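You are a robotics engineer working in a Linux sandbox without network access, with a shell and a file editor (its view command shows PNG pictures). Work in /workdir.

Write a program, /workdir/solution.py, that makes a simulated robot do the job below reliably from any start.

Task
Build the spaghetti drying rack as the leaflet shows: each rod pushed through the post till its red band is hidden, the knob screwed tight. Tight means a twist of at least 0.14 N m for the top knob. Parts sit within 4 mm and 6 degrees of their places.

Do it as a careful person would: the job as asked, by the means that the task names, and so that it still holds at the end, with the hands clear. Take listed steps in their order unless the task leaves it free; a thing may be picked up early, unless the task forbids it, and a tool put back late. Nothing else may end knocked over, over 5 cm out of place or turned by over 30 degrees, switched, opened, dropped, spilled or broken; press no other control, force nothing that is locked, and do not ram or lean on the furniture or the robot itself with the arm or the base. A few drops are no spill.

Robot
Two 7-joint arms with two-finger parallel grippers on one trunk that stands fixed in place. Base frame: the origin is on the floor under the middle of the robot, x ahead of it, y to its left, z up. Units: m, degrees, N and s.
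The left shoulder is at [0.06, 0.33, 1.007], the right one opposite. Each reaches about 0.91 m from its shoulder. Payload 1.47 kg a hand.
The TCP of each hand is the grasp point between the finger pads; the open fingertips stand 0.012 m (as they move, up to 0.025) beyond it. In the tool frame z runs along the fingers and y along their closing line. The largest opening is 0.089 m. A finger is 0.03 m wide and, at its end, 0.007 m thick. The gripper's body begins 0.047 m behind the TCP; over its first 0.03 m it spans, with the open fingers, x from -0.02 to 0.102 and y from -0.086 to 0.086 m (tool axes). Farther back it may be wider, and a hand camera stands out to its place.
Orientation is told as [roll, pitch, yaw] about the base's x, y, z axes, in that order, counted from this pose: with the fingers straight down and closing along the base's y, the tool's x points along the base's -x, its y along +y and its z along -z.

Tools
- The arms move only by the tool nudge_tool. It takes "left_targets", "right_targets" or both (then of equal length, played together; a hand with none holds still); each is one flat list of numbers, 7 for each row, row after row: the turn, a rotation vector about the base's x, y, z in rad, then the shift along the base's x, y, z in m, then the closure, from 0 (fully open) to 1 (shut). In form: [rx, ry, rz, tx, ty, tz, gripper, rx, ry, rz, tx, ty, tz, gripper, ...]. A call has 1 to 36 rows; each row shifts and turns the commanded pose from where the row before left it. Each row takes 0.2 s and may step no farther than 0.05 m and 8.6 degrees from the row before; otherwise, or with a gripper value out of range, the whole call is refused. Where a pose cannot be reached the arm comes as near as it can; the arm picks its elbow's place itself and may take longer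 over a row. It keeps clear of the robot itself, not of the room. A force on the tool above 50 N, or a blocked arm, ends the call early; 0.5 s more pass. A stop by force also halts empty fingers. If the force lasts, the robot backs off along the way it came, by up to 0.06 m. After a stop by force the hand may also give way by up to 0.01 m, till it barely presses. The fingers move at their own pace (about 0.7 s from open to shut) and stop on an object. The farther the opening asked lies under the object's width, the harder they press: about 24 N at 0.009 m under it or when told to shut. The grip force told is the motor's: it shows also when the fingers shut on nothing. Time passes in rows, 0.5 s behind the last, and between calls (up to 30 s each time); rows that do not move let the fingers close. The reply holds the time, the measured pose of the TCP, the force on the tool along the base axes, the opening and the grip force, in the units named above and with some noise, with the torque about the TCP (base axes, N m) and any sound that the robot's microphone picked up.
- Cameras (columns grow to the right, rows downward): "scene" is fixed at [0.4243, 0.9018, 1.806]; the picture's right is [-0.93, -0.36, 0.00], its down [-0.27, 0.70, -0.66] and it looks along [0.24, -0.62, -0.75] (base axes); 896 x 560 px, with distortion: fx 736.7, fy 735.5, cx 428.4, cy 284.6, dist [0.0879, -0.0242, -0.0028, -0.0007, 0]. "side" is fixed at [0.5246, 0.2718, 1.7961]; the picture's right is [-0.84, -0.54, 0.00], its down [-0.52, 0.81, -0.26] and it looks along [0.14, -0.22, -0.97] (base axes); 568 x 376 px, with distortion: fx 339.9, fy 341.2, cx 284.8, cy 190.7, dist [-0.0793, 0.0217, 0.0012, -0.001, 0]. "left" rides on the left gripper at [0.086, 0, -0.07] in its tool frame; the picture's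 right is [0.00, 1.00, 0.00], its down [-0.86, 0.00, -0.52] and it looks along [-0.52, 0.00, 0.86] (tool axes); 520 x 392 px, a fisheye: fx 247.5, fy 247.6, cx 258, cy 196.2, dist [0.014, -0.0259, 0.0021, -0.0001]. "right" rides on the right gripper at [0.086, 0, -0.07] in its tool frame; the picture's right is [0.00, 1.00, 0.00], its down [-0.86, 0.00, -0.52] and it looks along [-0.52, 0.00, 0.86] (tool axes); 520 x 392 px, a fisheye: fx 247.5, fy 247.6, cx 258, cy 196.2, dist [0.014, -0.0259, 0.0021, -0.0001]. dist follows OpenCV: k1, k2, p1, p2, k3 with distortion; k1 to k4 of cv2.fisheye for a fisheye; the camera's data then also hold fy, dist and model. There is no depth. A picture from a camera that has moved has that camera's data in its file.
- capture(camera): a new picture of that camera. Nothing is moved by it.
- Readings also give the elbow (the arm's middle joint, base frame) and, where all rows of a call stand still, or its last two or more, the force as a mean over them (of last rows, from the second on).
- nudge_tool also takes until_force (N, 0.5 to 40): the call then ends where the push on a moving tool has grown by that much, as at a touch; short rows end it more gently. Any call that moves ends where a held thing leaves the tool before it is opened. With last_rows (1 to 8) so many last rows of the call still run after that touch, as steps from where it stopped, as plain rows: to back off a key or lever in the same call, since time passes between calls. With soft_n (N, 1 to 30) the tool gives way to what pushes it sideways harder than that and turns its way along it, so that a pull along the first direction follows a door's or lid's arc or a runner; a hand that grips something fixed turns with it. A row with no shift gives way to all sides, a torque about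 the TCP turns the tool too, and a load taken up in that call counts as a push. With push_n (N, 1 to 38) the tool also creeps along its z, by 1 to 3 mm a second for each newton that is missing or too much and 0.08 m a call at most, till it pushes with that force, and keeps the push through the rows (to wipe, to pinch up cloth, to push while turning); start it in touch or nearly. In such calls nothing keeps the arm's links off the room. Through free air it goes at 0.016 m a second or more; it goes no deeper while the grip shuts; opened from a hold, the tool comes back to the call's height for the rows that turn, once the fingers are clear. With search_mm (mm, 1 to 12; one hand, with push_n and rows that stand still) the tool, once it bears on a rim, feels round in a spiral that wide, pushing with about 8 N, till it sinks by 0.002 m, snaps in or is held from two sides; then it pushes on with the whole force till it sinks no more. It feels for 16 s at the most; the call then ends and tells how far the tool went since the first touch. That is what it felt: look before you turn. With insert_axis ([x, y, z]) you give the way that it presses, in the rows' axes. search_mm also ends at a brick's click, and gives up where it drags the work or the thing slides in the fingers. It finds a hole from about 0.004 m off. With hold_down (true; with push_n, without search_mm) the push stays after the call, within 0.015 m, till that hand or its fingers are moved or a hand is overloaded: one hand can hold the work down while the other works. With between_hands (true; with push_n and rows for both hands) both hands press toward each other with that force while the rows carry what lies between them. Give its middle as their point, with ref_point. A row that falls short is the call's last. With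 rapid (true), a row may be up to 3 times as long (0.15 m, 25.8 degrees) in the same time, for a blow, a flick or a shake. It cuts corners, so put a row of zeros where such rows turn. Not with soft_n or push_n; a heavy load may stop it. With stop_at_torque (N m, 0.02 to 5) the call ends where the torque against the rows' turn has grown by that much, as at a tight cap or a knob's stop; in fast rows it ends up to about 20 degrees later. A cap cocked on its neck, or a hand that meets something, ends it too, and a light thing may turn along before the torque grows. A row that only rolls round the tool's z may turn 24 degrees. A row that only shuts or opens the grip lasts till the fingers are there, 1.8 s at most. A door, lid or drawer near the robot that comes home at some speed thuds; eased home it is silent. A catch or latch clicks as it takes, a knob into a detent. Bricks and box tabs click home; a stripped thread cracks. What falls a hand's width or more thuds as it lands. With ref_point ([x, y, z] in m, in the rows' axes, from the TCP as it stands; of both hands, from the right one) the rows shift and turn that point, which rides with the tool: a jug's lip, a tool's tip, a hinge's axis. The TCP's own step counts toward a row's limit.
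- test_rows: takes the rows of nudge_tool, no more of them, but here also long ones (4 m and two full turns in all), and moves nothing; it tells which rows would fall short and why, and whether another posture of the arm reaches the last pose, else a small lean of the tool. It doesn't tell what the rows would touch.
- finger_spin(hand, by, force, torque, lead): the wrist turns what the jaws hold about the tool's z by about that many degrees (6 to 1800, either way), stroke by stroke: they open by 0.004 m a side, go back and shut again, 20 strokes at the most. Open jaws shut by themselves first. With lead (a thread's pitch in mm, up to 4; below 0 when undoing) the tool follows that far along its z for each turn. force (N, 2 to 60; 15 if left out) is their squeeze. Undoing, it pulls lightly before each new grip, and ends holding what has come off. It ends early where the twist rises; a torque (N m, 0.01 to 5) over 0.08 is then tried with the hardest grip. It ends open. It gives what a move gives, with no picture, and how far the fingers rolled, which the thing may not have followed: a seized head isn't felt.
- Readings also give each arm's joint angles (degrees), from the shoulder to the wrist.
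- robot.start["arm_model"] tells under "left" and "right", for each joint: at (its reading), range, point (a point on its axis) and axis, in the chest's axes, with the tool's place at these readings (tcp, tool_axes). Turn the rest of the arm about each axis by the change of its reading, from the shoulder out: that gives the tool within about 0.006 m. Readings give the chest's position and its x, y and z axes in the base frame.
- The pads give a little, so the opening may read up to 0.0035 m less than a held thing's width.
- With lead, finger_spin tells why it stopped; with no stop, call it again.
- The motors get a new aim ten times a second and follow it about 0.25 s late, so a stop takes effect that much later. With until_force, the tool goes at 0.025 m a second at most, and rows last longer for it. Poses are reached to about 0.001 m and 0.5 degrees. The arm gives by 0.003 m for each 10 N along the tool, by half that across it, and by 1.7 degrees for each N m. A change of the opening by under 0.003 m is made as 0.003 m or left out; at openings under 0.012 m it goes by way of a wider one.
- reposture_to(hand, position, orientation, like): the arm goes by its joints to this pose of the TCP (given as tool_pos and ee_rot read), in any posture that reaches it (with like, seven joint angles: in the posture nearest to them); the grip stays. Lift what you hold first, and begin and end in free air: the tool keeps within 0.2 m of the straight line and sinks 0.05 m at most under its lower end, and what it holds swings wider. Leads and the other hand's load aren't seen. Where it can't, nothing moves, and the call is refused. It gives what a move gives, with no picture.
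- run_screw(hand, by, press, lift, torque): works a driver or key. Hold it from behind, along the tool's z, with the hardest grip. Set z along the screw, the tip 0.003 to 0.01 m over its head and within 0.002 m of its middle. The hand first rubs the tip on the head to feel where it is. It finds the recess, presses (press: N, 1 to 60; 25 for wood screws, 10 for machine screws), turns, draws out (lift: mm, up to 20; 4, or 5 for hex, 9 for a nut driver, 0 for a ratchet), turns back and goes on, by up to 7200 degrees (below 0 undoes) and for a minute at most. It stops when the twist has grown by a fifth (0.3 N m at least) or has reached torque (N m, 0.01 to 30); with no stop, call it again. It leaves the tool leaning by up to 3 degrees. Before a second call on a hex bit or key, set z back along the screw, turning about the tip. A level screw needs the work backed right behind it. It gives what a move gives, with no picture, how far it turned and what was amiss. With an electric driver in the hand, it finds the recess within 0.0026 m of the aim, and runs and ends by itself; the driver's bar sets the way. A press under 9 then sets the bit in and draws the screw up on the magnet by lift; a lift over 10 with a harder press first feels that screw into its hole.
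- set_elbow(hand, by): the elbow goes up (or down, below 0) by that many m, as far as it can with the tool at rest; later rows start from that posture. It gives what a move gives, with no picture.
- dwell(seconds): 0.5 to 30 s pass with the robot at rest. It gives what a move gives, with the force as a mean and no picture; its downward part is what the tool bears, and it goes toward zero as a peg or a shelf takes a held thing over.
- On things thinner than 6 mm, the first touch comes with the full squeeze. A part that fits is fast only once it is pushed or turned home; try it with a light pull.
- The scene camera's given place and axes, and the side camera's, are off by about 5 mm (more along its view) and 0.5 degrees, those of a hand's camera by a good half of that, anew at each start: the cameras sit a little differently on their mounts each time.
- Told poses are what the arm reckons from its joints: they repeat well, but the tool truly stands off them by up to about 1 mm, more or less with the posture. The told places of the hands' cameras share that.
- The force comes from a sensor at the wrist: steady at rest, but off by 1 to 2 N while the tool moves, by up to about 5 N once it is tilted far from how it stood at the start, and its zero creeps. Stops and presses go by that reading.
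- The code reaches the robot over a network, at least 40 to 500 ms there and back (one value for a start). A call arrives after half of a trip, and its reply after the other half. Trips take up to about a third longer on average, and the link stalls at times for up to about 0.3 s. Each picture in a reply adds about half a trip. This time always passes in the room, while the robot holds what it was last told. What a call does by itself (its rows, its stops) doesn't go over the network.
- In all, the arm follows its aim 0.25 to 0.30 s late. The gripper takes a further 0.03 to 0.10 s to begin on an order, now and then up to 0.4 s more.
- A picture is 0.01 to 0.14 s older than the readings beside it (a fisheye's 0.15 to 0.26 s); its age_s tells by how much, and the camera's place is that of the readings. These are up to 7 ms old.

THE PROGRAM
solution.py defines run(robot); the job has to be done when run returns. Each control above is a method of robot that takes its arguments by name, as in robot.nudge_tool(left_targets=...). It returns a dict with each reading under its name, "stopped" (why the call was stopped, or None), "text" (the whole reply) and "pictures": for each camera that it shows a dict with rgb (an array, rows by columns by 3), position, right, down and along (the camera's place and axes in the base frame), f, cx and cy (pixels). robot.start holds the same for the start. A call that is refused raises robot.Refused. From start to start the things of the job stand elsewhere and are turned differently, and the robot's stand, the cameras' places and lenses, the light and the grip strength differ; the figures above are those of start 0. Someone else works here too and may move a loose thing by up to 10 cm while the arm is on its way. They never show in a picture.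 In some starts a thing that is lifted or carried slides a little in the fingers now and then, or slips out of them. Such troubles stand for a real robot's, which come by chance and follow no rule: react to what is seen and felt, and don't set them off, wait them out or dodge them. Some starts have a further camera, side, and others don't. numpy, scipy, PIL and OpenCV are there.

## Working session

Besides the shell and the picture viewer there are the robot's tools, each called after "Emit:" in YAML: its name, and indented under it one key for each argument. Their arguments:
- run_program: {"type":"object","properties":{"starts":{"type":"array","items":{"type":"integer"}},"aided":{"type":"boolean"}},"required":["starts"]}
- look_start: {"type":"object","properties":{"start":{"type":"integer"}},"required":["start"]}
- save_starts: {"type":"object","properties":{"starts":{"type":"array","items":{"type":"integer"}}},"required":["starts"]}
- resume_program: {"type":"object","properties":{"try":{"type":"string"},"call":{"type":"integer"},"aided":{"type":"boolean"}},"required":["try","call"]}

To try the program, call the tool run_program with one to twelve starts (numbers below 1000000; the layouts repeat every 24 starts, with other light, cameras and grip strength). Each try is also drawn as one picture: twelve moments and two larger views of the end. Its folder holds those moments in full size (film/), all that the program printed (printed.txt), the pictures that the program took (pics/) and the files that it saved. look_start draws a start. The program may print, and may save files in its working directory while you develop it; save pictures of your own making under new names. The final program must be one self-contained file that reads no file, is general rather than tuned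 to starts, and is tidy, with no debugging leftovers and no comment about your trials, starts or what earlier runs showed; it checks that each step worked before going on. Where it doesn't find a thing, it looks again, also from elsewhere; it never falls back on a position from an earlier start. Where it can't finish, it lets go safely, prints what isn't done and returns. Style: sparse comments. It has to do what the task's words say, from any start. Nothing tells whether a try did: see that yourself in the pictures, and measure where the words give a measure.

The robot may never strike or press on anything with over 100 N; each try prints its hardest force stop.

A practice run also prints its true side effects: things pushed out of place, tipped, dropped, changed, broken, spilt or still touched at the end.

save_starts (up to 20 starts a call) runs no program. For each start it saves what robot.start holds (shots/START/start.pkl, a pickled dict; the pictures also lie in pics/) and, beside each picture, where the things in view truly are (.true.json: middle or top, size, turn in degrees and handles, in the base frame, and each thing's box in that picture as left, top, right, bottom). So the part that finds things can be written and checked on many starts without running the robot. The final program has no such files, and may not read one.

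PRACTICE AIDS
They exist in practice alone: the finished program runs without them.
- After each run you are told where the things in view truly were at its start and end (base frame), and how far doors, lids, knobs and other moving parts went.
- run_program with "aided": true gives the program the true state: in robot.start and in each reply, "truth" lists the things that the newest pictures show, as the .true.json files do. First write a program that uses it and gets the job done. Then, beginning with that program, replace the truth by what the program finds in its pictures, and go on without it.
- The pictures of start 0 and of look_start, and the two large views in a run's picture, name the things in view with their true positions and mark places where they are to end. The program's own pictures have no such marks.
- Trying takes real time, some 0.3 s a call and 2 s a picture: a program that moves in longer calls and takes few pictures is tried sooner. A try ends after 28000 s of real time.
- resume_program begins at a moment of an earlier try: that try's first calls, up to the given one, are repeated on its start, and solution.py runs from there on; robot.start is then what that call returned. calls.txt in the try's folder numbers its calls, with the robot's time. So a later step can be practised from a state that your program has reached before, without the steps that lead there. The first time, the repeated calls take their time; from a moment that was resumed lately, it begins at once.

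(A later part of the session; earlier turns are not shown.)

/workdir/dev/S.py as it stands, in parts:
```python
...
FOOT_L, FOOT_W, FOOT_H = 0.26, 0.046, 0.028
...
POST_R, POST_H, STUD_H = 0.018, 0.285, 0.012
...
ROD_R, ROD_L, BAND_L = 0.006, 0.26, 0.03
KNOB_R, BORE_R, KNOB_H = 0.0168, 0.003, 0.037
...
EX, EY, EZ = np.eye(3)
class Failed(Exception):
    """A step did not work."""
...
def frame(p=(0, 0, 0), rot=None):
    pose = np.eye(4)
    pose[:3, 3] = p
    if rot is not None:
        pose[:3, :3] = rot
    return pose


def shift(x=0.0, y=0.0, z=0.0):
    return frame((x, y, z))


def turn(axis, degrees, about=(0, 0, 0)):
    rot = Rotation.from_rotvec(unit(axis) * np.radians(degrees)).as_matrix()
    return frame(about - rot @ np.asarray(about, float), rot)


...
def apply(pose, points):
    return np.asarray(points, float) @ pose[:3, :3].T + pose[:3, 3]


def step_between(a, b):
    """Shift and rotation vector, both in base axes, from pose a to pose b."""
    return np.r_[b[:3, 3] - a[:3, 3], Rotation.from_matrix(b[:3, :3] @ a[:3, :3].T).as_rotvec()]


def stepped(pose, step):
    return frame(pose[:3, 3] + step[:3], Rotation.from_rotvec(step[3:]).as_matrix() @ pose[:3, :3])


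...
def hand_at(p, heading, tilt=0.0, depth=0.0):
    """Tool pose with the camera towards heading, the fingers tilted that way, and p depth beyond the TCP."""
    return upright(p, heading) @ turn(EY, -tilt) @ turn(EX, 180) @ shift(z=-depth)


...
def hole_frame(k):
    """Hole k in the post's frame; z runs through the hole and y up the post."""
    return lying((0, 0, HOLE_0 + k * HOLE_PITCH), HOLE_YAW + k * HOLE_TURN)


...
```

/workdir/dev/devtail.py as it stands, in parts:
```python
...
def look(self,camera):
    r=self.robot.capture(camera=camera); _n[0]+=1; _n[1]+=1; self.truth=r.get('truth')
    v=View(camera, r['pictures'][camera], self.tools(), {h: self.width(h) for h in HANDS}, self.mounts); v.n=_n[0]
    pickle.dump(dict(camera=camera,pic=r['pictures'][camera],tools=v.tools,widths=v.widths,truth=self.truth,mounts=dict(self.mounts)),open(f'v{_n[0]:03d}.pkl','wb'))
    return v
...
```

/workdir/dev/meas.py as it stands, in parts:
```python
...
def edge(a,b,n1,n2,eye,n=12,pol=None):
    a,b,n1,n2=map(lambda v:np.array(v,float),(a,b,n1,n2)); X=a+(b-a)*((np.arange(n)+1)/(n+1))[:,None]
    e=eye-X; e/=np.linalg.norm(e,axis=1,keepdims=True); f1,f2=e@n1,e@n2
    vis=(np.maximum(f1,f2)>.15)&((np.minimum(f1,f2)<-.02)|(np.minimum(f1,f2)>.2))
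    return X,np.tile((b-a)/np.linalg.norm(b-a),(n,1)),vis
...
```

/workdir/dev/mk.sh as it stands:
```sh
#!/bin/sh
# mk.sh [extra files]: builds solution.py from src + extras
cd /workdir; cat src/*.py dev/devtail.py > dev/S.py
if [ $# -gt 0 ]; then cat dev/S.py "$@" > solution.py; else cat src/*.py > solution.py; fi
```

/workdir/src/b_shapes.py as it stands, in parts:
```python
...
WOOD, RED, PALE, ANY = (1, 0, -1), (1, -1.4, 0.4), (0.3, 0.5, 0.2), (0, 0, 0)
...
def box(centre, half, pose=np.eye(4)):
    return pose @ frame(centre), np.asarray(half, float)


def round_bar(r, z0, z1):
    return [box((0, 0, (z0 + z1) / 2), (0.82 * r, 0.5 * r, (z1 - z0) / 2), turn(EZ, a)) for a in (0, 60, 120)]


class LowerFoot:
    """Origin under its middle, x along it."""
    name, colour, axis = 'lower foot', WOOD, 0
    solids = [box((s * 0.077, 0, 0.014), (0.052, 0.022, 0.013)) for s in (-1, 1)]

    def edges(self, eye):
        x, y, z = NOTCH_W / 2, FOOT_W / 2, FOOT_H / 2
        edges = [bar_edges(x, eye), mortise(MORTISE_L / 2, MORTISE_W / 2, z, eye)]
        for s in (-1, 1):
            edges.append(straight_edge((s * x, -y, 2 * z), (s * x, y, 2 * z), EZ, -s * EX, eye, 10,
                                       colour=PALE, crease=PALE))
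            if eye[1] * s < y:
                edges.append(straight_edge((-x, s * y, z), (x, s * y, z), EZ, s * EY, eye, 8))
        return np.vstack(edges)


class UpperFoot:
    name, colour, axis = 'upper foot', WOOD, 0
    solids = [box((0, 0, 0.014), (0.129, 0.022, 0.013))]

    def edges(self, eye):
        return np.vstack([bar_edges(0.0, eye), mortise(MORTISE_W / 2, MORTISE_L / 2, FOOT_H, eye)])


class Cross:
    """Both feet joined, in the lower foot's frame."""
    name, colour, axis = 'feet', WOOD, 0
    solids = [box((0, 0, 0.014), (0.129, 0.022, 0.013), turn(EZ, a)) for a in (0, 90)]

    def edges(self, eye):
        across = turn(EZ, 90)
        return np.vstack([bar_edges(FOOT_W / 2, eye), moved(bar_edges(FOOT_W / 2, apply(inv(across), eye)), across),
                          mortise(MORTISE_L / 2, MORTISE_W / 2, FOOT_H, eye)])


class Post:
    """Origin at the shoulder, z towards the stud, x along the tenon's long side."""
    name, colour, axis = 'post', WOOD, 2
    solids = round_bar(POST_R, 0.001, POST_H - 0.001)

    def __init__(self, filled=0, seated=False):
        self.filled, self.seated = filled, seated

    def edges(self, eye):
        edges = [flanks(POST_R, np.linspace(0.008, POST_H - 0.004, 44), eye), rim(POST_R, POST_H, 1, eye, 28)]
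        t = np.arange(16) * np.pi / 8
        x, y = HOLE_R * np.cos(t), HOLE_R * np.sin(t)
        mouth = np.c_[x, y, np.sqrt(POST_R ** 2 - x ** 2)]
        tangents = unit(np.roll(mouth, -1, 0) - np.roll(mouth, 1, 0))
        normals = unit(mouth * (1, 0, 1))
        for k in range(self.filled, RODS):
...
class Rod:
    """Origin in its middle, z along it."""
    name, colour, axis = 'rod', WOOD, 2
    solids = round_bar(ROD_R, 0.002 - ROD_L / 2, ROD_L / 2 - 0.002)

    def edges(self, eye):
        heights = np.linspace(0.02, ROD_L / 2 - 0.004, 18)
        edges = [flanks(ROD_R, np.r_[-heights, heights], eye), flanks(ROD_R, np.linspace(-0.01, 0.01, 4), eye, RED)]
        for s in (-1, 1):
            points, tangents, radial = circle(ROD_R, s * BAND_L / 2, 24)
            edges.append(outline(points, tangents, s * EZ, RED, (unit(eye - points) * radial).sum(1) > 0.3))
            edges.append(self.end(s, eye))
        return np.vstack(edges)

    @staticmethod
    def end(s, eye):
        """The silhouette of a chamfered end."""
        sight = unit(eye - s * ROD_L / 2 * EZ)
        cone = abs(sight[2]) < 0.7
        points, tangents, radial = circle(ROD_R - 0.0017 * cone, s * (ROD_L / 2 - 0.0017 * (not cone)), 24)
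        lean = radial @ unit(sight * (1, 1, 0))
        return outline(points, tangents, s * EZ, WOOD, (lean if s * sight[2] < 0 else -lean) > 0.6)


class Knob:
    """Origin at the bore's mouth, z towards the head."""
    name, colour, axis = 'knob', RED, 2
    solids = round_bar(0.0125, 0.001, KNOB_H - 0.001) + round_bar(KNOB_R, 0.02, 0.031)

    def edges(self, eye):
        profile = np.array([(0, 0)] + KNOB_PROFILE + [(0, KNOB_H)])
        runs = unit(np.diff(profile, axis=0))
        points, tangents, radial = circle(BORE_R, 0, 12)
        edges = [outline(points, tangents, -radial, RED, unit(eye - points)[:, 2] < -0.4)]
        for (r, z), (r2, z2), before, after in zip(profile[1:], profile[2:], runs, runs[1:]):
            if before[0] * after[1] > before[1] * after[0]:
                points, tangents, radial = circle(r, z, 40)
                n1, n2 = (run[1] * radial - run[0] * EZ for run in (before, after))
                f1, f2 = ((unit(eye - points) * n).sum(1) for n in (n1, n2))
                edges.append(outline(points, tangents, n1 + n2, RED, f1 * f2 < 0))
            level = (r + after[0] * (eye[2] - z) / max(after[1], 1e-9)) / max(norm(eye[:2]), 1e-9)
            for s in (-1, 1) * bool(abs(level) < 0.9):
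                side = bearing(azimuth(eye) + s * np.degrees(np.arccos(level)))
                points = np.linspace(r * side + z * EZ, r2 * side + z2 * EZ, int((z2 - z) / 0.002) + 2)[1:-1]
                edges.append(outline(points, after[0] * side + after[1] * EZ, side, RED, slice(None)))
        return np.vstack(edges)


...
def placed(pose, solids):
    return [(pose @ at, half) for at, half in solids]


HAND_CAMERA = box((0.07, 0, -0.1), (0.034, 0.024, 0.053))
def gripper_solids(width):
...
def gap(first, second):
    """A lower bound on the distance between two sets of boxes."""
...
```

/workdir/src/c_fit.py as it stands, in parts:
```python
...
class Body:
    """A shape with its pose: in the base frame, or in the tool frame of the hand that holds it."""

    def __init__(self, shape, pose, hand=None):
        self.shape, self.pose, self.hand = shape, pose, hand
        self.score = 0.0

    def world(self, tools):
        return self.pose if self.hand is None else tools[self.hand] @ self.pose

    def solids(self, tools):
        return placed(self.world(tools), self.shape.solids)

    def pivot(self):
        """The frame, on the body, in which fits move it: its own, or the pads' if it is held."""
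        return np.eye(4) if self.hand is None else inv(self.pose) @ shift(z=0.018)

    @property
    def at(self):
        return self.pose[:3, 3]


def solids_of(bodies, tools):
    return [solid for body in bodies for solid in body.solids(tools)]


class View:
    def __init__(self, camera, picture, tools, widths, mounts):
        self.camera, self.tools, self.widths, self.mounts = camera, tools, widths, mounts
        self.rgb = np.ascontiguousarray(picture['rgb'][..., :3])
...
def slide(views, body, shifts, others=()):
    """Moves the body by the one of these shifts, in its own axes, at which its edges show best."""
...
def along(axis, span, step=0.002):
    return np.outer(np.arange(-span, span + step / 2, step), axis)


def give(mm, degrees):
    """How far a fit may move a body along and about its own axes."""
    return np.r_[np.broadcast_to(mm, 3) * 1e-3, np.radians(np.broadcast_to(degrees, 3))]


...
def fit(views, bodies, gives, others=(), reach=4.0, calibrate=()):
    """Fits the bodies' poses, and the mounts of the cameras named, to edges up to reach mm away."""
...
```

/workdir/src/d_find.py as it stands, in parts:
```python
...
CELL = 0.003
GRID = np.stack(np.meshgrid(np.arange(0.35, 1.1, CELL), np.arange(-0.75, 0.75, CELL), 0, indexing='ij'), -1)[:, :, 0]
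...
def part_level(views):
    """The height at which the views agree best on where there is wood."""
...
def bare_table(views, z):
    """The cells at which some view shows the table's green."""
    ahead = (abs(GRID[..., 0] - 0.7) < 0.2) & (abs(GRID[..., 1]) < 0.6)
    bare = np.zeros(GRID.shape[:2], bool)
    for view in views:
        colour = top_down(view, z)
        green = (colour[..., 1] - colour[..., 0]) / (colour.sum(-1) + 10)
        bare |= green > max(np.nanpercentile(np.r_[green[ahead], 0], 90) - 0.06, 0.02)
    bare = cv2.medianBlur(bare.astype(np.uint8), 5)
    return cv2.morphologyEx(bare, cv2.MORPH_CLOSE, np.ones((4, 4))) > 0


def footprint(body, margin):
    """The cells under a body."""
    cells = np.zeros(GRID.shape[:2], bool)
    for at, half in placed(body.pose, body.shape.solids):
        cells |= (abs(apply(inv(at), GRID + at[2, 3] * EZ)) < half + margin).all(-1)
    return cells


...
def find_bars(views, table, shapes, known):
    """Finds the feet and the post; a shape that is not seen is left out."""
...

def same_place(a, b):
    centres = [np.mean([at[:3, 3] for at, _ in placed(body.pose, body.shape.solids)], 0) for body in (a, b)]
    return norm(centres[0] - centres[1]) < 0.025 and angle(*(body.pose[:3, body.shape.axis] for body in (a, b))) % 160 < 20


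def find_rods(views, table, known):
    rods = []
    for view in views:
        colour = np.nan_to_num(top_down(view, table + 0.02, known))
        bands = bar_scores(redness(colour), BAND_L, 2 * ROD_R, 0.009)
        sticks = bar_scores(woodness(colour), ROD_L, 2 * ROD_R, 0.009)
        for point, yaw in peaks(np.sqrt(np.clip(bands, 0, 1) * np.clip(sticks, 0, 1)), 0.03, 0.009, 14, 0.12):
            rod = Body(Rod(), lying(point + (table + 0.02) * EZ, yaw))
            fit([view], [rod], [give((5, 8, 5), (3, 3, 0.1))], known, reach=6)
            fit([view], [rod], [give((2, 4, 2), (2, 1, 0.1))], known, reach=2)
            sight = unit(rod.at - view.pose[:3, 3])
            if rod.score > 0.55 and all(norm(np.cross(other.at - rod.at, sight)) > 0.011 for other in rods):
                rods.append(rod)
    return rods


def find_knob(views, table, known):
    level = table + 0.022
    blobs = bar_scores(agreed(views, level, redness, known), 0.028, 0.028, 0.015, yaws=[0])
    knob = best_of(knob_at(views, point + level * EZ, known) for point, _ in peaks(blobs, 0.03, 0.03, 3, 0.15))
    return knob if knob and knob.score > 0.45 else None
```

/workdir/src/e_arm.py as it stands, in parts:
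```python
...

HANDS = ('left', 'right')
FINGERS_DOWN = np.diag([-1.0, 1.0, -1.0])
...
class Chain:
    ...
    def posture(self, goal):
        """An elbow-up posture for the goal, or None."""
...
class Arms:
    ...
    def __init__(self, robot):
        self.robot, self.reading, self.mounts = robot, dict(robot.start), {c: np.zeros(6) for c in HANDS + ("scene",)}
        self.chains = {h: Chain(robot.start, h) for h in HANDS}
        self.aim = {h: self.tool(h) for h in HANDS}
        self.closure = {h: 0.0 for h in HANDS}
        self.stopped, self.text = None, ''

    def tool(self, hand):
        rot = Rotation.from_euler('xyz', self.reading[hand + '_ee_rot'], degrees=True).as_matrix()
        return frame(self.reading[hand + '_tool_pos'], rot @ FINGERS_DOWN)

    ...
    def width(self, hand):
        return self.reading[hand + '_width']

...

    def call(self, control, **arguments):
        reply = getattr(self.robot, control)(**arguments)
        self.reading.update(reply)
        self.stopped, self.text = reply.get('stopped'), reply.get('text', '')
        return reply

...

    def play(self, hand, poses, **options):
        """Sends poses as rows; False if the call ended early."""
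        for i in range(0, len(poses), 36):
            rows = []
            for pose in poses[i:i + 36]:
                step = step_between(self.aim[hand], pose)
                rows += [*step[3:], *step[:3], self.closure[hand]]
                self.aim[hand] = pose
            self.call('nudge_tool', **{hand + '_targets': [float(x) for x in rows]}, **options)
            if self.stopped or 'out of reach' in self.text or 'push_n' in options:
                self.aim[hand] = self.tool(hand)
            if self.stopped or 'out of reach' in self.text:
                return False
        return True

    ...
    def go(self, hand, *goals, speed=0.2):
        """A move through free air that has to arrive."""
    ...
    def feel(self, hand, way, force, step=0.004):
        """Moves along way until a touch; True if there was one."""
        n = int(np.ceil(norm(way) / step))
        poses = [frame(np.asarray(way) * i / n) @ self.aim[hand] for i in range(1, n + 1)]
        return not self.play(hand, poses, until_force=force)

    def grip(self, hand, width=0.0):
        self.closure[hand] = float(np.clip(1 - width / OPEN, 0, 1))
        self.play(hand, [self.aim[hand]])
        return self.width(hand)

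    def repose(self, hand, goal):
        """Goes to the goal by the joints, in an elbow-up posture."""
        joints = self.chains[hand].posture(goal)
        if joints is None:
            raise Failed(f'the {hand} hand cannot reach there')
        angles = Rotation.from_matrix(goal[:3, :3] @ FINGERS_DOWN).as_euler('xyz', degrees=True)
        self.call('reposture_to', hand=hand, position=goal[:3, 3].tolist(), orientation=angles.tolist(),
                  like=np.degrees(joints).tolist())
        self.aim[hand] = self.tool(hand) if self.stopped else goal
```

View /workdir/dev/v/a.png

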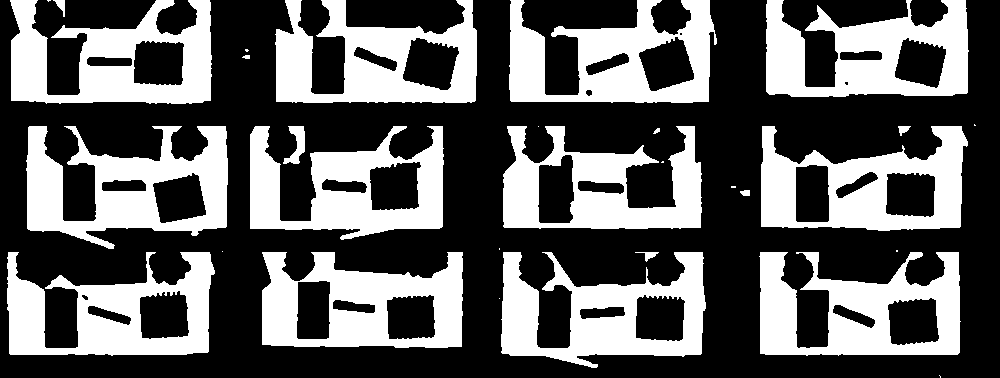

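```bash
cd /workdir; python - <<'EOF'
s=open('src/d_find.py').read()
s=s.replace('''90) - 0.06, 0.02)
    bare = cv2.medianBlur(bare.astype(np.uint8), 5)
    return cv2.morphologyEx(bare, cv2.MORPH_CLOSE, np.ones((4, 4))) > 0
''','''90) - 0.045, 0.02)
    bare = cv2.morphologyEx(cv2.medianBlur(bare.astype(np.uint8), 5), cv2.MORPH_CLOSE, np.ones((5, 5)))
    return bare > 0
''').replace("np.ones((4, 4))","np.ones((5, 5))")
a=s.index('def same_place'); b=s.index('def find_rods')
s=s[:a]+'''def same_place(a, b):
    return norm(a.middle - b.middle) < 0.025 and abs(a.axis @ b.axis) > 0.9


'''+s[b:]
open('src/d_find.py','w').write(s)

s=open('src/c_fit.py').read()
s=s.replace('''    @property
    def at(self):
        return self.pose[:3, 3]
''','''    @property
    def at(self):
        return self.pose[:3, 3]

    @property
    def middle(self):
        return apply(self.pose, (0, 0, self.shape.middle))

    @property
    def axis(self):
        return self.pose[:3, :3] @ self.shape.axis
''')
open('src/c_fit.py','w').write(s)

s=open('src/b_shapes.py').read()
for n,new in (("'lower foot', WOOD, 0","'lower foot', WOOD, EX, FOOT_H / 2"),("'upper foot', WOOD, 0","'upper foot', WOOD, EX, FOOT_H / 2"),("'feet', WOOD, 0","'feet', WOOD, EX, FOOT_H / 2"),("'post', WOOD, 2","'post', WOOD, EZ, 0.134"),("'rod', WOOD, 2","'rod', WOOD, EZ, 0.0"),("'knob', RED, 2","'knob', RED, EZ, KNOB_H / 2")):
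    s=s.replace("name, colour, axis = "+n,"name, colour, axis, middle = "+new)
s=s.replace('''    solids = round_bar(POST_R, 0.001, POST_H - 0.001)

    def __init__(self, filled=0, seated=False):
        self.filled, self.seated = filled, seated
''','''
    def __init__(self, filled=0, seated=False):
        self.filled, self.seated = filled, seated
        self.solids = round_bar(POST_R, 0.001, POST_H - 0.001) + [box((0, 0, POST_H + 0.006), (0.002, 0.002, 0.006))]
        if seated:
            self.solids += [box((0, 0, 0), (0.007, 0.006, ROD_L / 2), hole_frame(k)) for k in range(filled)]
        else:
            self.solids.append(box((0, 0, -0.013), (0.01, 0.006, 0.0125)))
''')
open('src/b_shapes.py','w').write(s)

s=open('src/e_arm.py').read()
a=s.index('    def play('); b=s.index('    def go(')
s=s[:a]+'''    def rows(self, hand, poses):
        steps = [step_between(a, b) for a, b in zip([self.aim[hand]] + poses, poses)]
        return {hand + '_targets': [float(x) for step in steps for x in (*step[3:], *step[:3], self.closure[hand])]}

    def can_follow(self, hand, goals):
        return 'fall short' not in self.robot.test_rows(**self.rows(hand, list(goals)))['text']

    def play(self, hand, poses, **options):
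        """Sends poses as rows; False if the call ended early."""
        for i in range(0, len(poses), 36):
            self.call('nudge_tool', **self.rows(hand, poses[i:i + 36]), **options)
            early = self.stopped or 'out of reach' in self.text
            self.aim[hand] = self.tool(hand) if early or 'push_n' in options else poses[i:i + 36][-1]
            if early:
                return False
        return True

    def move(self, hand, *goals, speed=0.2):
        """Straight lines through the goals, easing in and out; False if stopped on the way."""
        poses, last = [], self.aim[hand]
        for goal in goals:
            step = step_between(last, goal)
            n = int(np.ceil(1.5 * max(norm(step[:3]) / (0.2 * speed), np.degrees(norm(step[3:])) / 8.4, 1e-3)))
            t = np.arange(1, n + 1) / n
            poses += [stepped(last, step * s) for s in t * t * (3 - 2 * t)]
            last = goal
        return self.play(hand, poses + [last, last])

'''+s[b:]
s=s.replace('''        self.robot, self.reading, self.mounts = robot, dict(robot.start), {c: np.zeros(6) for c in HANDS + ("scene",)}
''','''        self.robot, self.reading = robot, dict(robot.start)
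        self.mounts = {camera: np.zeros(6) for camera in (*HANDS, 'scene')}
''').replace("HANDS = ('left', 'right')","HANDS = LEFT, RIGHT = 'left', 'right'")
s=s.replace('''    def call(self, control''','''    def joints(self, hand):
        return np.radians(self.reading[hand + '_joint angles'])

    def call(self, control''')
s=s.replace('''        self.call('reposture_to', hand=hand, position=goal[:3, 3].tolist(), orientation=angles.tolist(),
                  like=np.degrees(joints).tolist())
''','''        try:
            self.call('reposture_to', hand=hand, position=goal[:3, 3].tolist(), orientation=angles.tolist(),
                      like=np.degrees(joints).tolist())
        except self.robot.Refused as refusal:
            raise Failed(f'the {hand} arm cannot change its posture') from refusal
''')
open('src/e_arm.py','w').write(s)
EOF
cat > src/f_work.py <<'EOF'


# ---------------------------------------------------------------- looking round, picking and placing

HOME = {LEFT: hand_at((0.47, 0.33, 1.07), -10, 42), RIGHT: hand_at((0.47, -0.30, 1.07), 10, 42)}
SWEEP = np.hypot(FOOT_L, FOOT_W) / 2
HELD, SLID = give((1.5, 1, 1.5), (0.7, 3, 0.7)), give((8, 2, 8), (2, 15, 2))


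def between(a, b):
    """Poses on the straight way from a to b."""
    step = step_between(a, b)
    n = int(max(norm(step[:3]) / 0.015, norm(step[3:]) / 0.08)) + 1
    return [stepped(a, step * i / n) for i in range(1, n + 1)]


def at_height(pose, z):
    return frame((*pose[:2, 3], max(z, pose[2, 3])), pose[:3, :3])


def resting_give(body):
    """How far a fit may move a loose part."""
    if isinstance(body.shape, Knob):
        return give(4, 0.1) if abs(body.axis[2]) > 0.7 else give(3, (8, 8, 0.1))
    if isinstance(body.shape, Post):
        return give(3, (1, 2, 8))
    return give(3, (1, 2, 0.1)) if isinstance(body.shape, Rod) else give(3, (0.3, 1, 3))


class Workshop(Arms):
    """Knows where the parts are, and moves them without touching others."""

    def __init__(self, robot):
        super().__init__(robot)
        self.loose, self.built, self.came_from = [], [], {}
        self.table, self.bare, self.site = 0.0, None, None

    @property
    def bodies(self):
        return self.built + self.loose

    def clearance(self, hand, pose, width=None, ignore=(), floor=0.0):
        """The room that the hand and its load would have at that pose, above a floor that high over the table."""
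        tools, other = {**self.tools(), hand: pose}, RIGHT if hand == LEFT else LEFT
        moving = placed(pose, gripper_solids(width or self.width(hand)) + [HAND_CAMERA])
        moving += solids_of([b for b in self.bodies if b.hand == hand], tools)
        fixed = placed(tools[other], gripper_solids(self.width(other)) + [HAND_CAMERA])
        fixed += solids_of([b for b in self.bodies if b.hand != hand and b not in ignore], tools)
        return gap(moving, fixed + [box((0.7, 0, self.table + floor - 0.5), (1, 1, 0.5))])

    def reaches(self, hand, *poses):
        return all(self.chains[hand].posture(pose) is not None for pose in poses)

    def routes(self, hand, start, goal):
        yield [goal]
        top = max(start[2, 3], goal[2, 3])
        for z in (top, top + 0.04, top + 0.1, top + 0.2):
            over = [at_height(start, z), at_height(goal, z)]
            yield over + [goal]
            for aside in (frame((-0.12, 0, 0)), frame((-0.05, np.sign(HOME[hand][1, 3]) * 0.15, 0))):
                yield [over[0], aside @ stepped(over[0], step_between(*over) / 2), over[1], goal]
        yield [at_height(start, top), HOME[hand], at_height(goal, top), goal]

    def travel(self, hand, goal):
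        """Goes to the goal by the first route that is free and within the arm's reach."""
        start, room = self.aim[hand], lambda pose: self.clearance(hand, pose, floor=0.02)
        need = min(0.015, room(start), room(goal)) - 0.002
        for route in self.routes(hand, start, goal):
            legs = [(a, b) for a, b in zip([start] + route, route) if norm(step_between(a, b)) > 1e-6]
            route = [b for _, b in legs] or [goal]
            if all(room(pose) >= need for a, b in legs for pose in between(a, b)) and self.can_follow(hand, route):
                return self.go(hand, *route, speed=0.24)
        raise Failed(f'no free way for the {hand} hand')

    def withdraw(self, hand):
        """Backs an empty hand away from what is between its fingers."""
        now = self.aim[hand]
        ways = [now @ shift(z=-0.06), shift(z=0.06) @ now, shift(z=0.03) @ now @ shift(z=-0.05), shift(z=0.22) @ now]
        ways.sort(key=lambda way: -round(min(0.004, *(self.clearance(hand, p) for p in between(now, way))), 3))
        for way in ways:
            if self.clearance(hand, way) > 0.01 and self.can_follow(hand, [way]):
                return self.go(hand, way, speed=0.12)

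    def go_home(self, hand):
        """Takes the hand to its lookout and the arm to its usual posture."""
        if self.table:
            roll = np.degrees(self.joints(hand)[6])
            unwound = self.aim[hand] @ turn(EZ, -0.8 * roll)
            if abs(roll) > 120 and min(self.clearance(hand, p) for p in between(self.aim[hand], unwound)) > 0.01:
                self.go(hand, unwound)
            try:
                self.travel(hand, HOME[hand])
            except Failed:
                if self.clearance(hand, self.aim[hand]) < 0.05:
                    raise
        usual = self.chains[hand].posture(HOME[hand])
        if abs(self.joints(hand) - usual).max() > 0.5 or norm(step_between(self.aim[hand], HOME[hand])) > 0.01:
            self.repose(hand, HOME[hand])

    def close_views(self, hand, point, count, depth=0.14):
        """Pictures of a point from several sides, as far as the hand gets there."""
        views = []
        for heading, tilt in ((0, 55), (-55, 15), (55, 15), (-35, 50), (35, 50), (0, 10), (-70, 55), (70, 55)):
            pose = hand_at(point, heading, tilt, depth)
            if len(views) < count and self.clearance(hand, pose, floor=0.02) > 0.02 and self.reaches(hand, pose):
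                try:
                    self.travel(hand, pose)
                    views.append(self.look(hand))
                except Failed:
                    continue
        return views

    def find_loose(self, views, shapes):
        """Finds all rods that lie about and the other parts named."""
        self.loose = find_rods([view for view in views if view.camera in HANDS][::-1], self.table, self.built)
        self.loose += find_bars(views, self.table, [s for s in shapes if not isinstance(s, Knob)], self.bodies)
        knob = any(isinstance(s, Knob) for s in shapes) and find_knob(views, self.table, self.bodies)
        self.loose += [knob] if knob else []

    def first_look(self):
        """Finds the table and the parts, and how the cameras sit on their mounts."""
        for hand in (RIGHT, LEFT):
            self.go_home(hand)
        views, scene = [self.look(hand) for hand in HANDS], self.look('scene')
        self.table = part_level(views + [scene]) - FOOT_H
        self.find_loose(views, [LowerFoot(), UpperFoot(), Post()])
        for hand in HANDS:
            near = [b.middle for b in self.loose if isinstance(b.shape, Rod) == (hand == RIGHT)]
            if not near:
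                raise Failed('the parts are not in sight')
            views += self.close_views(hand, np.minimum(np.mean(near, 0), (0.68, 1, 1)), 3)
            self.go_home(hand)
        for reach in (10, 4):
            fit(views, self.loose, [3 * resting_give(b) for b in self.loose], reach=reach, calibrate=HANDS)
        fit([scene], self.loose, [give(0.1, 0.01)] * len(self.loose), reach=15, calibrate=('scene',))
        self.table = min(b.middle[2] - b.shape.rests for b in self.loose if b.score > 0.6)
        self.find_loose(views, [LowerFoot(), UpperFoot(), Post(), Knob()])
        self.bare = bare_table(views + [scene], self.table)
        for body in self.loose:
            if body.middle[2] - body.shape.rests < self.table + 0.004:
                self.bare |= footprint(body, 0.014)

    def room(self, ignore=()):
        """For each cell, the distance to the nearest thing on the table, and to the table's front edge."""
        rows = self.bare[:, abs(GRID[0, :, 1]) < 0.4].mean(1) > 0.5
        inset = GRID[..., 0] - GRID[rows.argmax(), 0, 0]
        free = self.bare | (inset < 0.012)
        for body in self.bodies:
            if body.hand is None and body not in ignore:
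                free = free & ~footprint(body, 0.003)
        return cv2.distanceTransform(free.astype(np.uint8), cv2.DIST_L2, 5) * CELL, inset

    def spots(self, body, radius, near):
        """Free places on the table, clear of the rack, the nearest first."""
        room, inset = self.room([body])
        free = (room > radius) & (inset > max(0.05, radius / 2))
        if self.site is not None:
            free &= norm((GRID - self.site)[..., :2], axis=-1) > SWEEP + radius
        points = GRID[::8, ::8][free[::8, ::8]] + self.table * EZ
        return sorted(points, key=lambda point: norm(point[:2] - near[:2]))

    def refit(self, views, body, least=0.55):
        """Corrects a loose part's pose from close pictures."""
        fit(views, [body], [resting_give(body)], self.bodies, reach=5)
        if body.score < least:
            raise Failed(f'the {body.shape.name} is not where it was')

    def check_hold(self, body, views=None):
        """Measures how the part sits in the fingers, which may have changed."""
        views = views or [self.look(body.hand)]
        if self.width(body.hand) < 0.006:
            raise Failed(f'the {body.shape.name} slipped out')
        slid, others = Body(body.shape, body.pose, body.hand), [b for b in self.bodies if b is not body]
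        fit(views, [body], [HELD], others, reach=3)
        fit(views, [slid], [SLID], others, reach=12)
        slide(views, slid, along(body.shape.axis, 0.01 if isinstance(body.shape, Knob) else 0.06), others)
        fit(views, [slid], [SLID], others)
        if slid.score > body.score + 0.06:
            body.pose, body.score = slid.pose, slid.score
        if body.score < 0.45:
            raise Failed(f'the {body.shape.name} does not sit well in the fingers')

    def can_take(self, hand, body, grasp, opening):
        pose = body.pose @ grasp
        poses = [pose, shift(z=0.03) @ pose, shift(z=0.07) @ pose]
        room = min(self.clearance(hand, p, opening, ignore=[body]) for p in poses)
        return room > 0.0015 and self.reaches(hand, pose, poses[-1])

    def take(self, hand, body, grasp, opening):
        """Picks a loose part up; grasp is the tool's pose in the part's frame."""
        self.travel(hand, shift(z=0.075) @ body.pose @ grasp)
        self.grip(hand, opening)
        views = [self.look(hand)]
        self.refit(views, body)
        self.go(hand, shift(z=0.035) @ body.pose @ grasp)
        self.refit(views + [self.look(hand)], body)
        goal = body.pose @ grasp
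        self.go(hand, shift(z=0.03) @ goal, speed=0.05)
        self.feel(hand, (0, 0, -0.03), 4)
        if self.tool(hand)[2, 3] > goal[2, 3] + 0.004:
            raise Failed(f'the fingers met something above the {body.shape.name}')
        if not body.shape.grips[0] < self.grip(hand) < body.shape.grips[1]:
            self.grip(hand, opening)
            raise Failed(f'the fingers missed the {body.shape.name}')
        self.came_from[hand] = body.pose, opening
        body.pose, body.hand = inv(self.tool(hand)) @ body.pose, hand
        self.go(hand, shift(z=0.04) @ self.aim[hand], speed=0.1)
        self.check_hold(body)

    def let_go(self, body):
        hand = body.hand
        body.pose, body.hand = body.world(self.tools()), None
        self.grip(hand, self.came_from.pop(hand)[1])

    def put(self, body, place):
        """Sets a held part down and takes the hand away."""
        hand = body.hand
        self.travel(hand, shift(z=0.04) @ place @ inv(body.pose))
        self.check_hold(body)
        self.go(hand, shift(z=0.008) @ place @ inv(body.pose), speed=0.08)
        self.feel(hand, (0, 0, -0.014), 3, step=0.002)
        if self.width(hand) < 0.006:
            raise Failed(f'the {body.shape.name} slipped out')
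        self.let_go(body)
        self.go(hand, shift(z=0.07) @ self.aim[hand], speed=0.12)
        body.pose = frame((*body.at[:2], place[2, 3]), place[:3, :3])

    def carry(self, body, options, hands=HANDS):
        """Moves a loose part by the first of the options (grasp, opening, places) that a hand can manage."""
        for grasp, opening, places in options:
            for hand in hands:
                if self.can_take(hand, body, grasp, opening):
                    for place in places:
                        pose = place @ grasp
                        if (self.clearance(hand, pose, opening, ignore=[body]) > 0.0015
                                and self.reaches(hand, pose, shift(z=0.07) @ pose)):
                            self.make_way(hand)
                            self.take(hand, body, grasp, opening)
                            self.put(body, place)
                            return hand
        raise Failed(f'the {body.shape.name} cannot be reached')

    def make_way(self, hand):
        other = RIGHT if hand == LEFT else LEFT
        if norm(step_between(self.aim[other], HOME[other])) > 0.01:
            self.go_home(other)
EOF
python - <<'EOF'
s=open('/workdir/src/b_shapes.py').read()
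import re
for n,extra in (("'lower foot'","FOOT_H / 2, (0.041, 0.049)"),("'upper foot'","FOOT_H / 2, (0.041, 0.049)"),("'feet'","FOOT_H / 2, (0.041, 0.049)"),("'post'","POST_R, (0.031, 0.039)"),("'rod'","ROD_R, (0.008, 0.014)"),("'knob'","KNOB_R, (0.022, 0.04)")):
    s=re.sub(r"(    name, colour, axis, middle = "+n+r".*\n)",r"\1    rests, grips = "+extra+"\n",s)
open('/workdir/src/b_shapes.py','w').write(s)
EOF
cat >> dev/devtail.py <<'EOF'
def terr(b,truth,tools):
    n={'feet':'lower foot','post':'rack post','rod':'drying rod','knob':'top knob'}.get(b.shape.name,b.shape.name)
    c=apply(b.world(tools),(0,0,b.shape.middle)); T=[t for t in truth or [] if t['name']==n and 'centre' in t]
    if not T: return '?'
    return np.round(min((c-t['centre'] for t in T),key=norm)*1e3).astype(int).tolist()
EOF
cat > dev/x9.py <<'EOF'

def run(robot):
    A=Workshop(robot)
    A.first_look()
    A.look('scene')
    print('table',round(A.table,4),{c:(np.round(m[:3]*1e3,1).tolist(),np.round(np.degrees(m[3:]),2).tolist()) for c,m in A.mounts.items()})
    print([(b.shape.name[:3],round(b.score,2),terr(b,A.truth,A.tools())) for b in A.loose])
    print([np.round(b.axis,2) for b in A.loose if b.shape.name=='knob'],A.reading['time_s'])
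EOF
sh dev/mk.sh dev/x9.py; python -c "import solution"
```

```text
(no output)
```

Emit:
run_program:
  starts: [5,8,19,21]
  aided: true

```text
start 5: the program ran to its end; ended at 74 s after 29 calls; force stops 0; side effects: none; picture: runs/018_start5/film.png
truly, at the start (base frame, m): lower foot middle [0.737, -0.006, 0.754], turned -111.0 degrees; upper foot middle [0.73, 0.224, 0.762], turned -1.0 degrees; rack post middle [0.701, 0.321, 0.766], turned -91.0 degrees; drying rod middle [0.733, -0.22, 0.766], turned -13.0 degrees; drying rod middle [0.727, -0.248, 0.766], turned -13.0 degrees; drying rod middle [0.72, -0.276, 0.766], turned -13.0 degrees; drying rod middle [0.714, -0.305, 0.766], turned -13.0 degrees; drying rod middle [0.707, -0.334, 0.766], turned -13.0 degrees; drying rod middle [0.701, -0.361, 0.766], turned -13.0 degrees; drying rod middle [0.695, -0.39, 0.766], turned -13.0 degrees; drying rod middle [0.688, -0.419, 0.766], turned -13.0 degrees; drying rod middle [0.682, -0.446, 0.766], turned -13.0 degrees; top knob middle [0.564, 0.27, 0.766], turned 159.0 degrees; post board middle [0.7, 0.27, 0.751], turned -91.0 degrees
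truly, at the end (base frame, m): lower foot middle [0.737, -0.006, 0.754], turned -111.0 degrees; upper foot middle [0.73, 0.224, 0.762], turned -1.0 degrees; rack post middle [0.701, 0.321, 0.766], turned -91.0 degrees; drying rod middle [0.733, -0.22, 0.766], turned -13.0 degrees; drying rod middle [0.727, -0.248, 0.766], turned -13.0 degrees; drying rod middle [0.72, -0.276, 0.766], turned -13.0 degrees; drying rod middle [0.714, -0.305, 0.766], turned -13.0 degrees; drying rod middle [0.707, -0.334, 0.766], turned -13.0 degrees; drying rod middle [0.701, -0.361, 0.766], turned -13.0 degrees; drying rod middle [0.695, -0.39, 0.766], turned -13.0 degrees; drying rod middle [0.688, -0.419, 0.766], turned -13.0 degrees; drying rod middle [0.682, -0.446, 0.766], turned -13.0 degrees; top knob middle [0.564, 0.27, 0.766], turned 159.0 degrees; post board middle [0.7, 0.27, 0.751], turned -91.0 degrees; rod board middle [0.707, -0.334, 0.753], turned -103.0 degrees
table 0.7472 {'left': ([1.5, -0.9, 1.5], [0.04, 0.44, -0.01]), 'right': ([0.2, 0.3, -2.6], [-0.21, 0.37, -0.63]), 'scene': ([7.1, -6.8, 20.1], [-0.29, -0.52, -0.45])}
[('rod', 0.99, [1, -1, 1]), ('rod', 0.99, [1, -2, 1]), ('rod', 0.98, [1, -2, 2]), ('rod', 0.99, [0, -2, 1]), ('rod', 0.99, [0, -1, 2]), ('rod', 0.99, [0, -1, 2]), ('rod', 0.98, [1, -2, 1]), ('rod', 0.97, [0, -1, 2]), ('rod', 0.99, [1, -1, 1]), ('upp', 0.93, [2, 1, -1]), ('low', 0.93, [1, 0, -1]), ('pos', 0.86, [0, 1, -1]), ('kno', 0.8, [1, 1, 0])]
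[array([ 0.03, -0.01,  1.  ])] 49.6

start 8: the program ran to its end; ended at 75 s after 28 calls; force stops 0; side effects: none; picture: runs/018_start8/film.png
truly, at the start (base frame, m): lower foot middle [0.766, 0.075, 0.754], turned -89.0 degrees; upper foot middle [0.782, 0.275, 0.762], turned 0.0 degrees; rack post middle [0.751, 0.371, 0.766], turned -90.0 degrees; drying rod middle [0.748, -0.166, 0.766], turned -13.0 degrees; drying rod middle [0.742, -0.194, 0.766], turned -13.0 degrees; drying rod middle [0.735, -0.223, 0.766], turned -13.0 degrees; drying rod middle [0.728, -0.251, 0.766], turned -13.0 degrees; drying rod middle [0.721, -0.28, 0.766], turned -13.0 degrees; drying rod middle [0.715, -0.307, 0.766], turned -13.0 degrees; drying rod middle [0.708, -0.335, 0.766], turned -13.0 degrees; drying rod middle [0.701, -0.365, 0.766], turned -13.0 degrees; drying rod middle [0.695, -0.392, 0.766], turned -13.0 degrees; top knob middle [0.607, 0.165, 0.758], turned -42.0 degrees; post board middle [0.75, 0.32, 0.751], turned -90.0 degrees
truly, at the end (base frame, m): lower foot middle [0.766, 0.075, 0.754], turned -89.0 degrees; upper foot middle [0.782, 0.275, 0.762], turned 0.0 degrees; rack post middle [0.751, 0.371, 0.766], turned -90.0 degrees; drying rod middle [0.748, -0.166, 0.766], turned -13.0 degrees; drying rod middle [0.742, -0.194, 0.766], turned -13.0 degrees; drying rod middle [0.735, -0.223, 0.766], turned -13.0 degrees; drying rod middle [0.728, -0.251, 0.766], turned -13.0 degrees; drying rod middle [0.721, -0.28, 0.766], turned -13.0 degrees; drying rod middle [0.715, -0.307, 0.766], turned -13.0 degrees; drying rod middle [0.708, -0.335, 0.766], turned -13.0 degrees; drying rod middle [0.701, -0.365, 0.766],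 turned -13.0 degrees; drying rod middle [0.695, -0.392, 0.766], turned -13.0 degrees; top knob middle [0.607, 0.165, 0.758], turned -42.0 degrees; rod board middle [0.721, -0.28, 0.753], turned -103.0 degrees; post board middle [0.75, 0.32, 0.751], turned -90.0 degrees
table 0.7391 {'left': ([-1.2, -0.6, 2.0], [0.09, -0.06, -0.02]), 'right': ([3.1, -0.5, 1.3], [0.04, -0.01, 0.28]), 'scene': ([2.3, 2.1, -4.2], [-0.13, 0.69, 0.14])}
[('rod', 0.98, [0, 0, 0]), ('rod', 0.99, [0, 0, 0]), ('rod', 0.97, [0, 1, 0]), ('rod', 0.99, [0, 0, 0]), ('rod', 0.98, [0, 0, 0]), ('rod', 0.98, [0, 0, 0]), ('rod', 0.98, [0, 0, 0]), ('rod', 0.98, [1, 0, -2]), ('rod', 0.96, [0, 0, 0]), ('upp', 0.95, [0, -1, -1]), ('low', 0.93, [1, -1, -1]), ('pos', 0.83, [-1, -1, -1]), ('kno', 0.84, [1, -1, 1])]
[array([-0.01, -0.01, -1.  ])] 50.7

start 19: the program ran to its end; ended at 72 s after 29 calls; force stops 0; side effects: none; picture: runs/018_start19/film.png
truly, at the start (base frame, m): lower foot middle [0.767, 0.124, 0.754], turned -97.0 degrees; upper foot middle [0.782, 0.325, 0.762], turned 0.0 degrees; rack post middle [0.75, 0.421, 0.766], turned -90.0 degrees; drying rod middle [0.696, -0.097, 0.766], turned 3.0 degrees; drying rod middle [0.698, -0.126, 0.766], turned 3.0 degrees; drying rod middle [0.699, -0.155, 0.766], turned 3.0 degrees; drying rod middle [0.7, -0.184, 0.766], turned 3.0 degrees; drying rod middle [0.702, -0.214, 0.766], turned 3.0 degrees; drying rod middle [0.703, -0.242, 0.766], turned 3.0 degrees; drying rod middle [0.705, -0.271, 0.766], turned 3.0 degrees; drying rod middle [0.706, -0.301, 0.766], turned 3.0 degrees; drying rod middle [0.707, -0.329, 0.766], turned 3.0 degrees; top knob middle [0.605, 0.348, 0.766], turned 157.0 degrees
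truly, at the end (base frame, m): lower foot middle [0.767, 0.124, 0.754], turned -97.0 degrees; upper foot middle [0.782, 0.325, 0.762], turned 0.0 degrees; rack post middle [0.75, 0.421, 0.766], turned -90.0 degrees; drying rod middle [0.696, -0.097, 0.766], turned 3.0 degrees; drying rod middle [0.698, -0.126, 0.766], turned 3.0 degrees; drying rod middle [0.699, -0.155, 0.766], turned 3.0 degrees; drying rod middle [0.7, -0.184, 0.766], turned 3.0 degrees; drying rod middle [0.702, -0.214, 0.766], turned 3.0 degrees; drying rod middle [0.703, -0.242, 0.766], turned 3.0 degrees; drying rod middle [0.705, -0.271, 0.766], turned 3.0 degrees; drying rod middle [0.706, -0.301, 0.766], turned 3.0 degrees; drying rod middle [0.707, -0.329, 0.766], turned 3.0 degrees; top knob middle [0.605, 0.348, 0.766], turned 157.0 degrees; rod board middle [0.702, -0.214, 0.753], turned -87.0 degrees; post board middle [0.75, 0.37, 0.751], turned -90.0 degrees
table 0.7381 {'left': ([0.4, -2.0, -3.3], [-0.48, -0.12, 0.15]), 'right': ([2.9, 3.2, 4.3], [-0.28, -0.16, 0.33]), 'scene': ([-0.7, -2.8, 5.6], [-0.29, -0.33, -0.13])}
[('rod', 0.98, [0, -1, -2]), ('rod', 0.97, [0, -1, -1]), ('rod', 0.98, [1, -1, -1]), ('rod', 0.96, [1, -1, -1]), ('rod', 0.97, [1, -1, -1]), ('rod', 0.97, [0, -1, -1]), ('rod', 0.96, [0, -1, -1]), ('rod', 0.98, [1, -1, -3]), ('rod', 0.98, [1, -1, -1]), ('upp', 0.92, [1, -1, -2]), ('low', 0.91, [0, -1, -2]), ('pos', 0.82, [0, -1, -1]), ('kno', 0.79, [1, -1, -1])]
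[array([ 0.01, -0.02,  1.  ])] 47.5

start 21: the program ran to its end; ended at 80 s after 29 calls; force stops 0; side effects: none; picture: runs/018_start21/film.png
truly, at the start (base frame, m): lower foot middle [0.73, 0.128, 0.754], turned -86.0 degrees; upper foot middle [0.752, 0.373, 0.762], turned 177.0 degrees; rack post middle [0.698, 0.467, 0.766], turned -91.0 degrees; drying rod middle [0.703, -0.095, 0.766], turned -3.0 degrees; drying rod middle [0.702, -0.124, 0.766], turned -3.0 degrees; drying rod middle [0.701, -0.153, 0.766], turned -3.0 degrees; drying rod middle [0.699, -0.182, 0.766], turned -3.0 degrees; drying rod middle [0.698, -0.212, 0.766], turned -3.0 degrees; drying rod middle [0.697, -0.24, 0.766], turned -3.0 degrees; drying rod middle [0.695, -0.269, 0.766], turned -3.0 degrees; drying rod middle [0.694, -0.299, 0.766], turned -3.0 degrees; drying rod middle [0.693, -0.326, 0.766], turned -3.0 degrees; top knob middle [0.556, 0.407, 0.766], turned -20.0 degrees; tumbler middle [0.416, -0.714, 0.674], turned 180.0 degrees; bread roll middle [0.586, -0.699, 0.658]; bread plate middle [0.586, -0.699, 0.638], turned 180.0 degrees
truly, at the end (base frame, m): lower foot middle [0.73, 0.128, 0.754], turned -86.0 degrees; upper foot middle [0.752, 0.373, 0.762], turned 177.0 degrees; rack post middle [0.698, 0.467, 0.766], turned -91.0 degrees; drying rod middle [0.703, -0.095, 0.766], turned -3.0 degrees; drying rod middle [0.702, -0.124, 0.766], turned -3.0 degrees; drying rod middle [0.701, -0.153, 0.766], turned -3.0 degrees; drying rod middle [0.699, -0.182, 0.766], turned -3.0 degrees; drying rod middle [0.698, -0.212, 0.766], turned -3.0 degrees; drying rod middle [0.697, -0.24, 0.766], turned -3.0 degrees; drying rod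 middle [0.695, -0.269, 0.766], turned -3.0 degrees; drying rod middle [0.694, -0.299, 0.766], turned -3.0 degrees; drying rod middle [0.693, -0.326, 0.766], turned -3.0 degrees; top knob middle [0.556, 0.407, 0.766], turned -20.0 degrees; post board middle [0.697, 0.415, 0.751], turned -91.0 degrees; rod board middle [0.698, -0.211, 0.753], turned -93.0 degrees
table 0.7394 {'left': ([0.8, -0.4, 4.3], [0.02, -0.0, 0.07]), 'right': ([-0.3, -3.0, 3.4], [-0.27, 0.32, -0.09]), 'scene': ([0.6, -3.6, 5.3], [0.13, -0.01, -0.05])}
[('rod', 0.93, [0, 0, 0]), ('rod', 0.95, [0, 0, 0]), ('rod', 0.95, [1, 0, 0]), ('rod', 0.94, [0, 0, -1]), ('rod', 0.96, [0, 0, -1]), ('rod', 0.94, [0, 1, 0]), ('rod', 0.94, [0, 0, 0]), ('rod', 0.96, [1, 0, -2]), ('rod', 0.95, [-1, 0, 0]), ('upp', 0.84, [-1, 0, 0]), ('low', 0.83, [1, 1, -1]), ('pos', 0.8, [-2, 0, 0]), ('kno', 0.75, [-1, 0, 1])]
[array([ 0.03, -0.03,  1.  ])] 55.1
```

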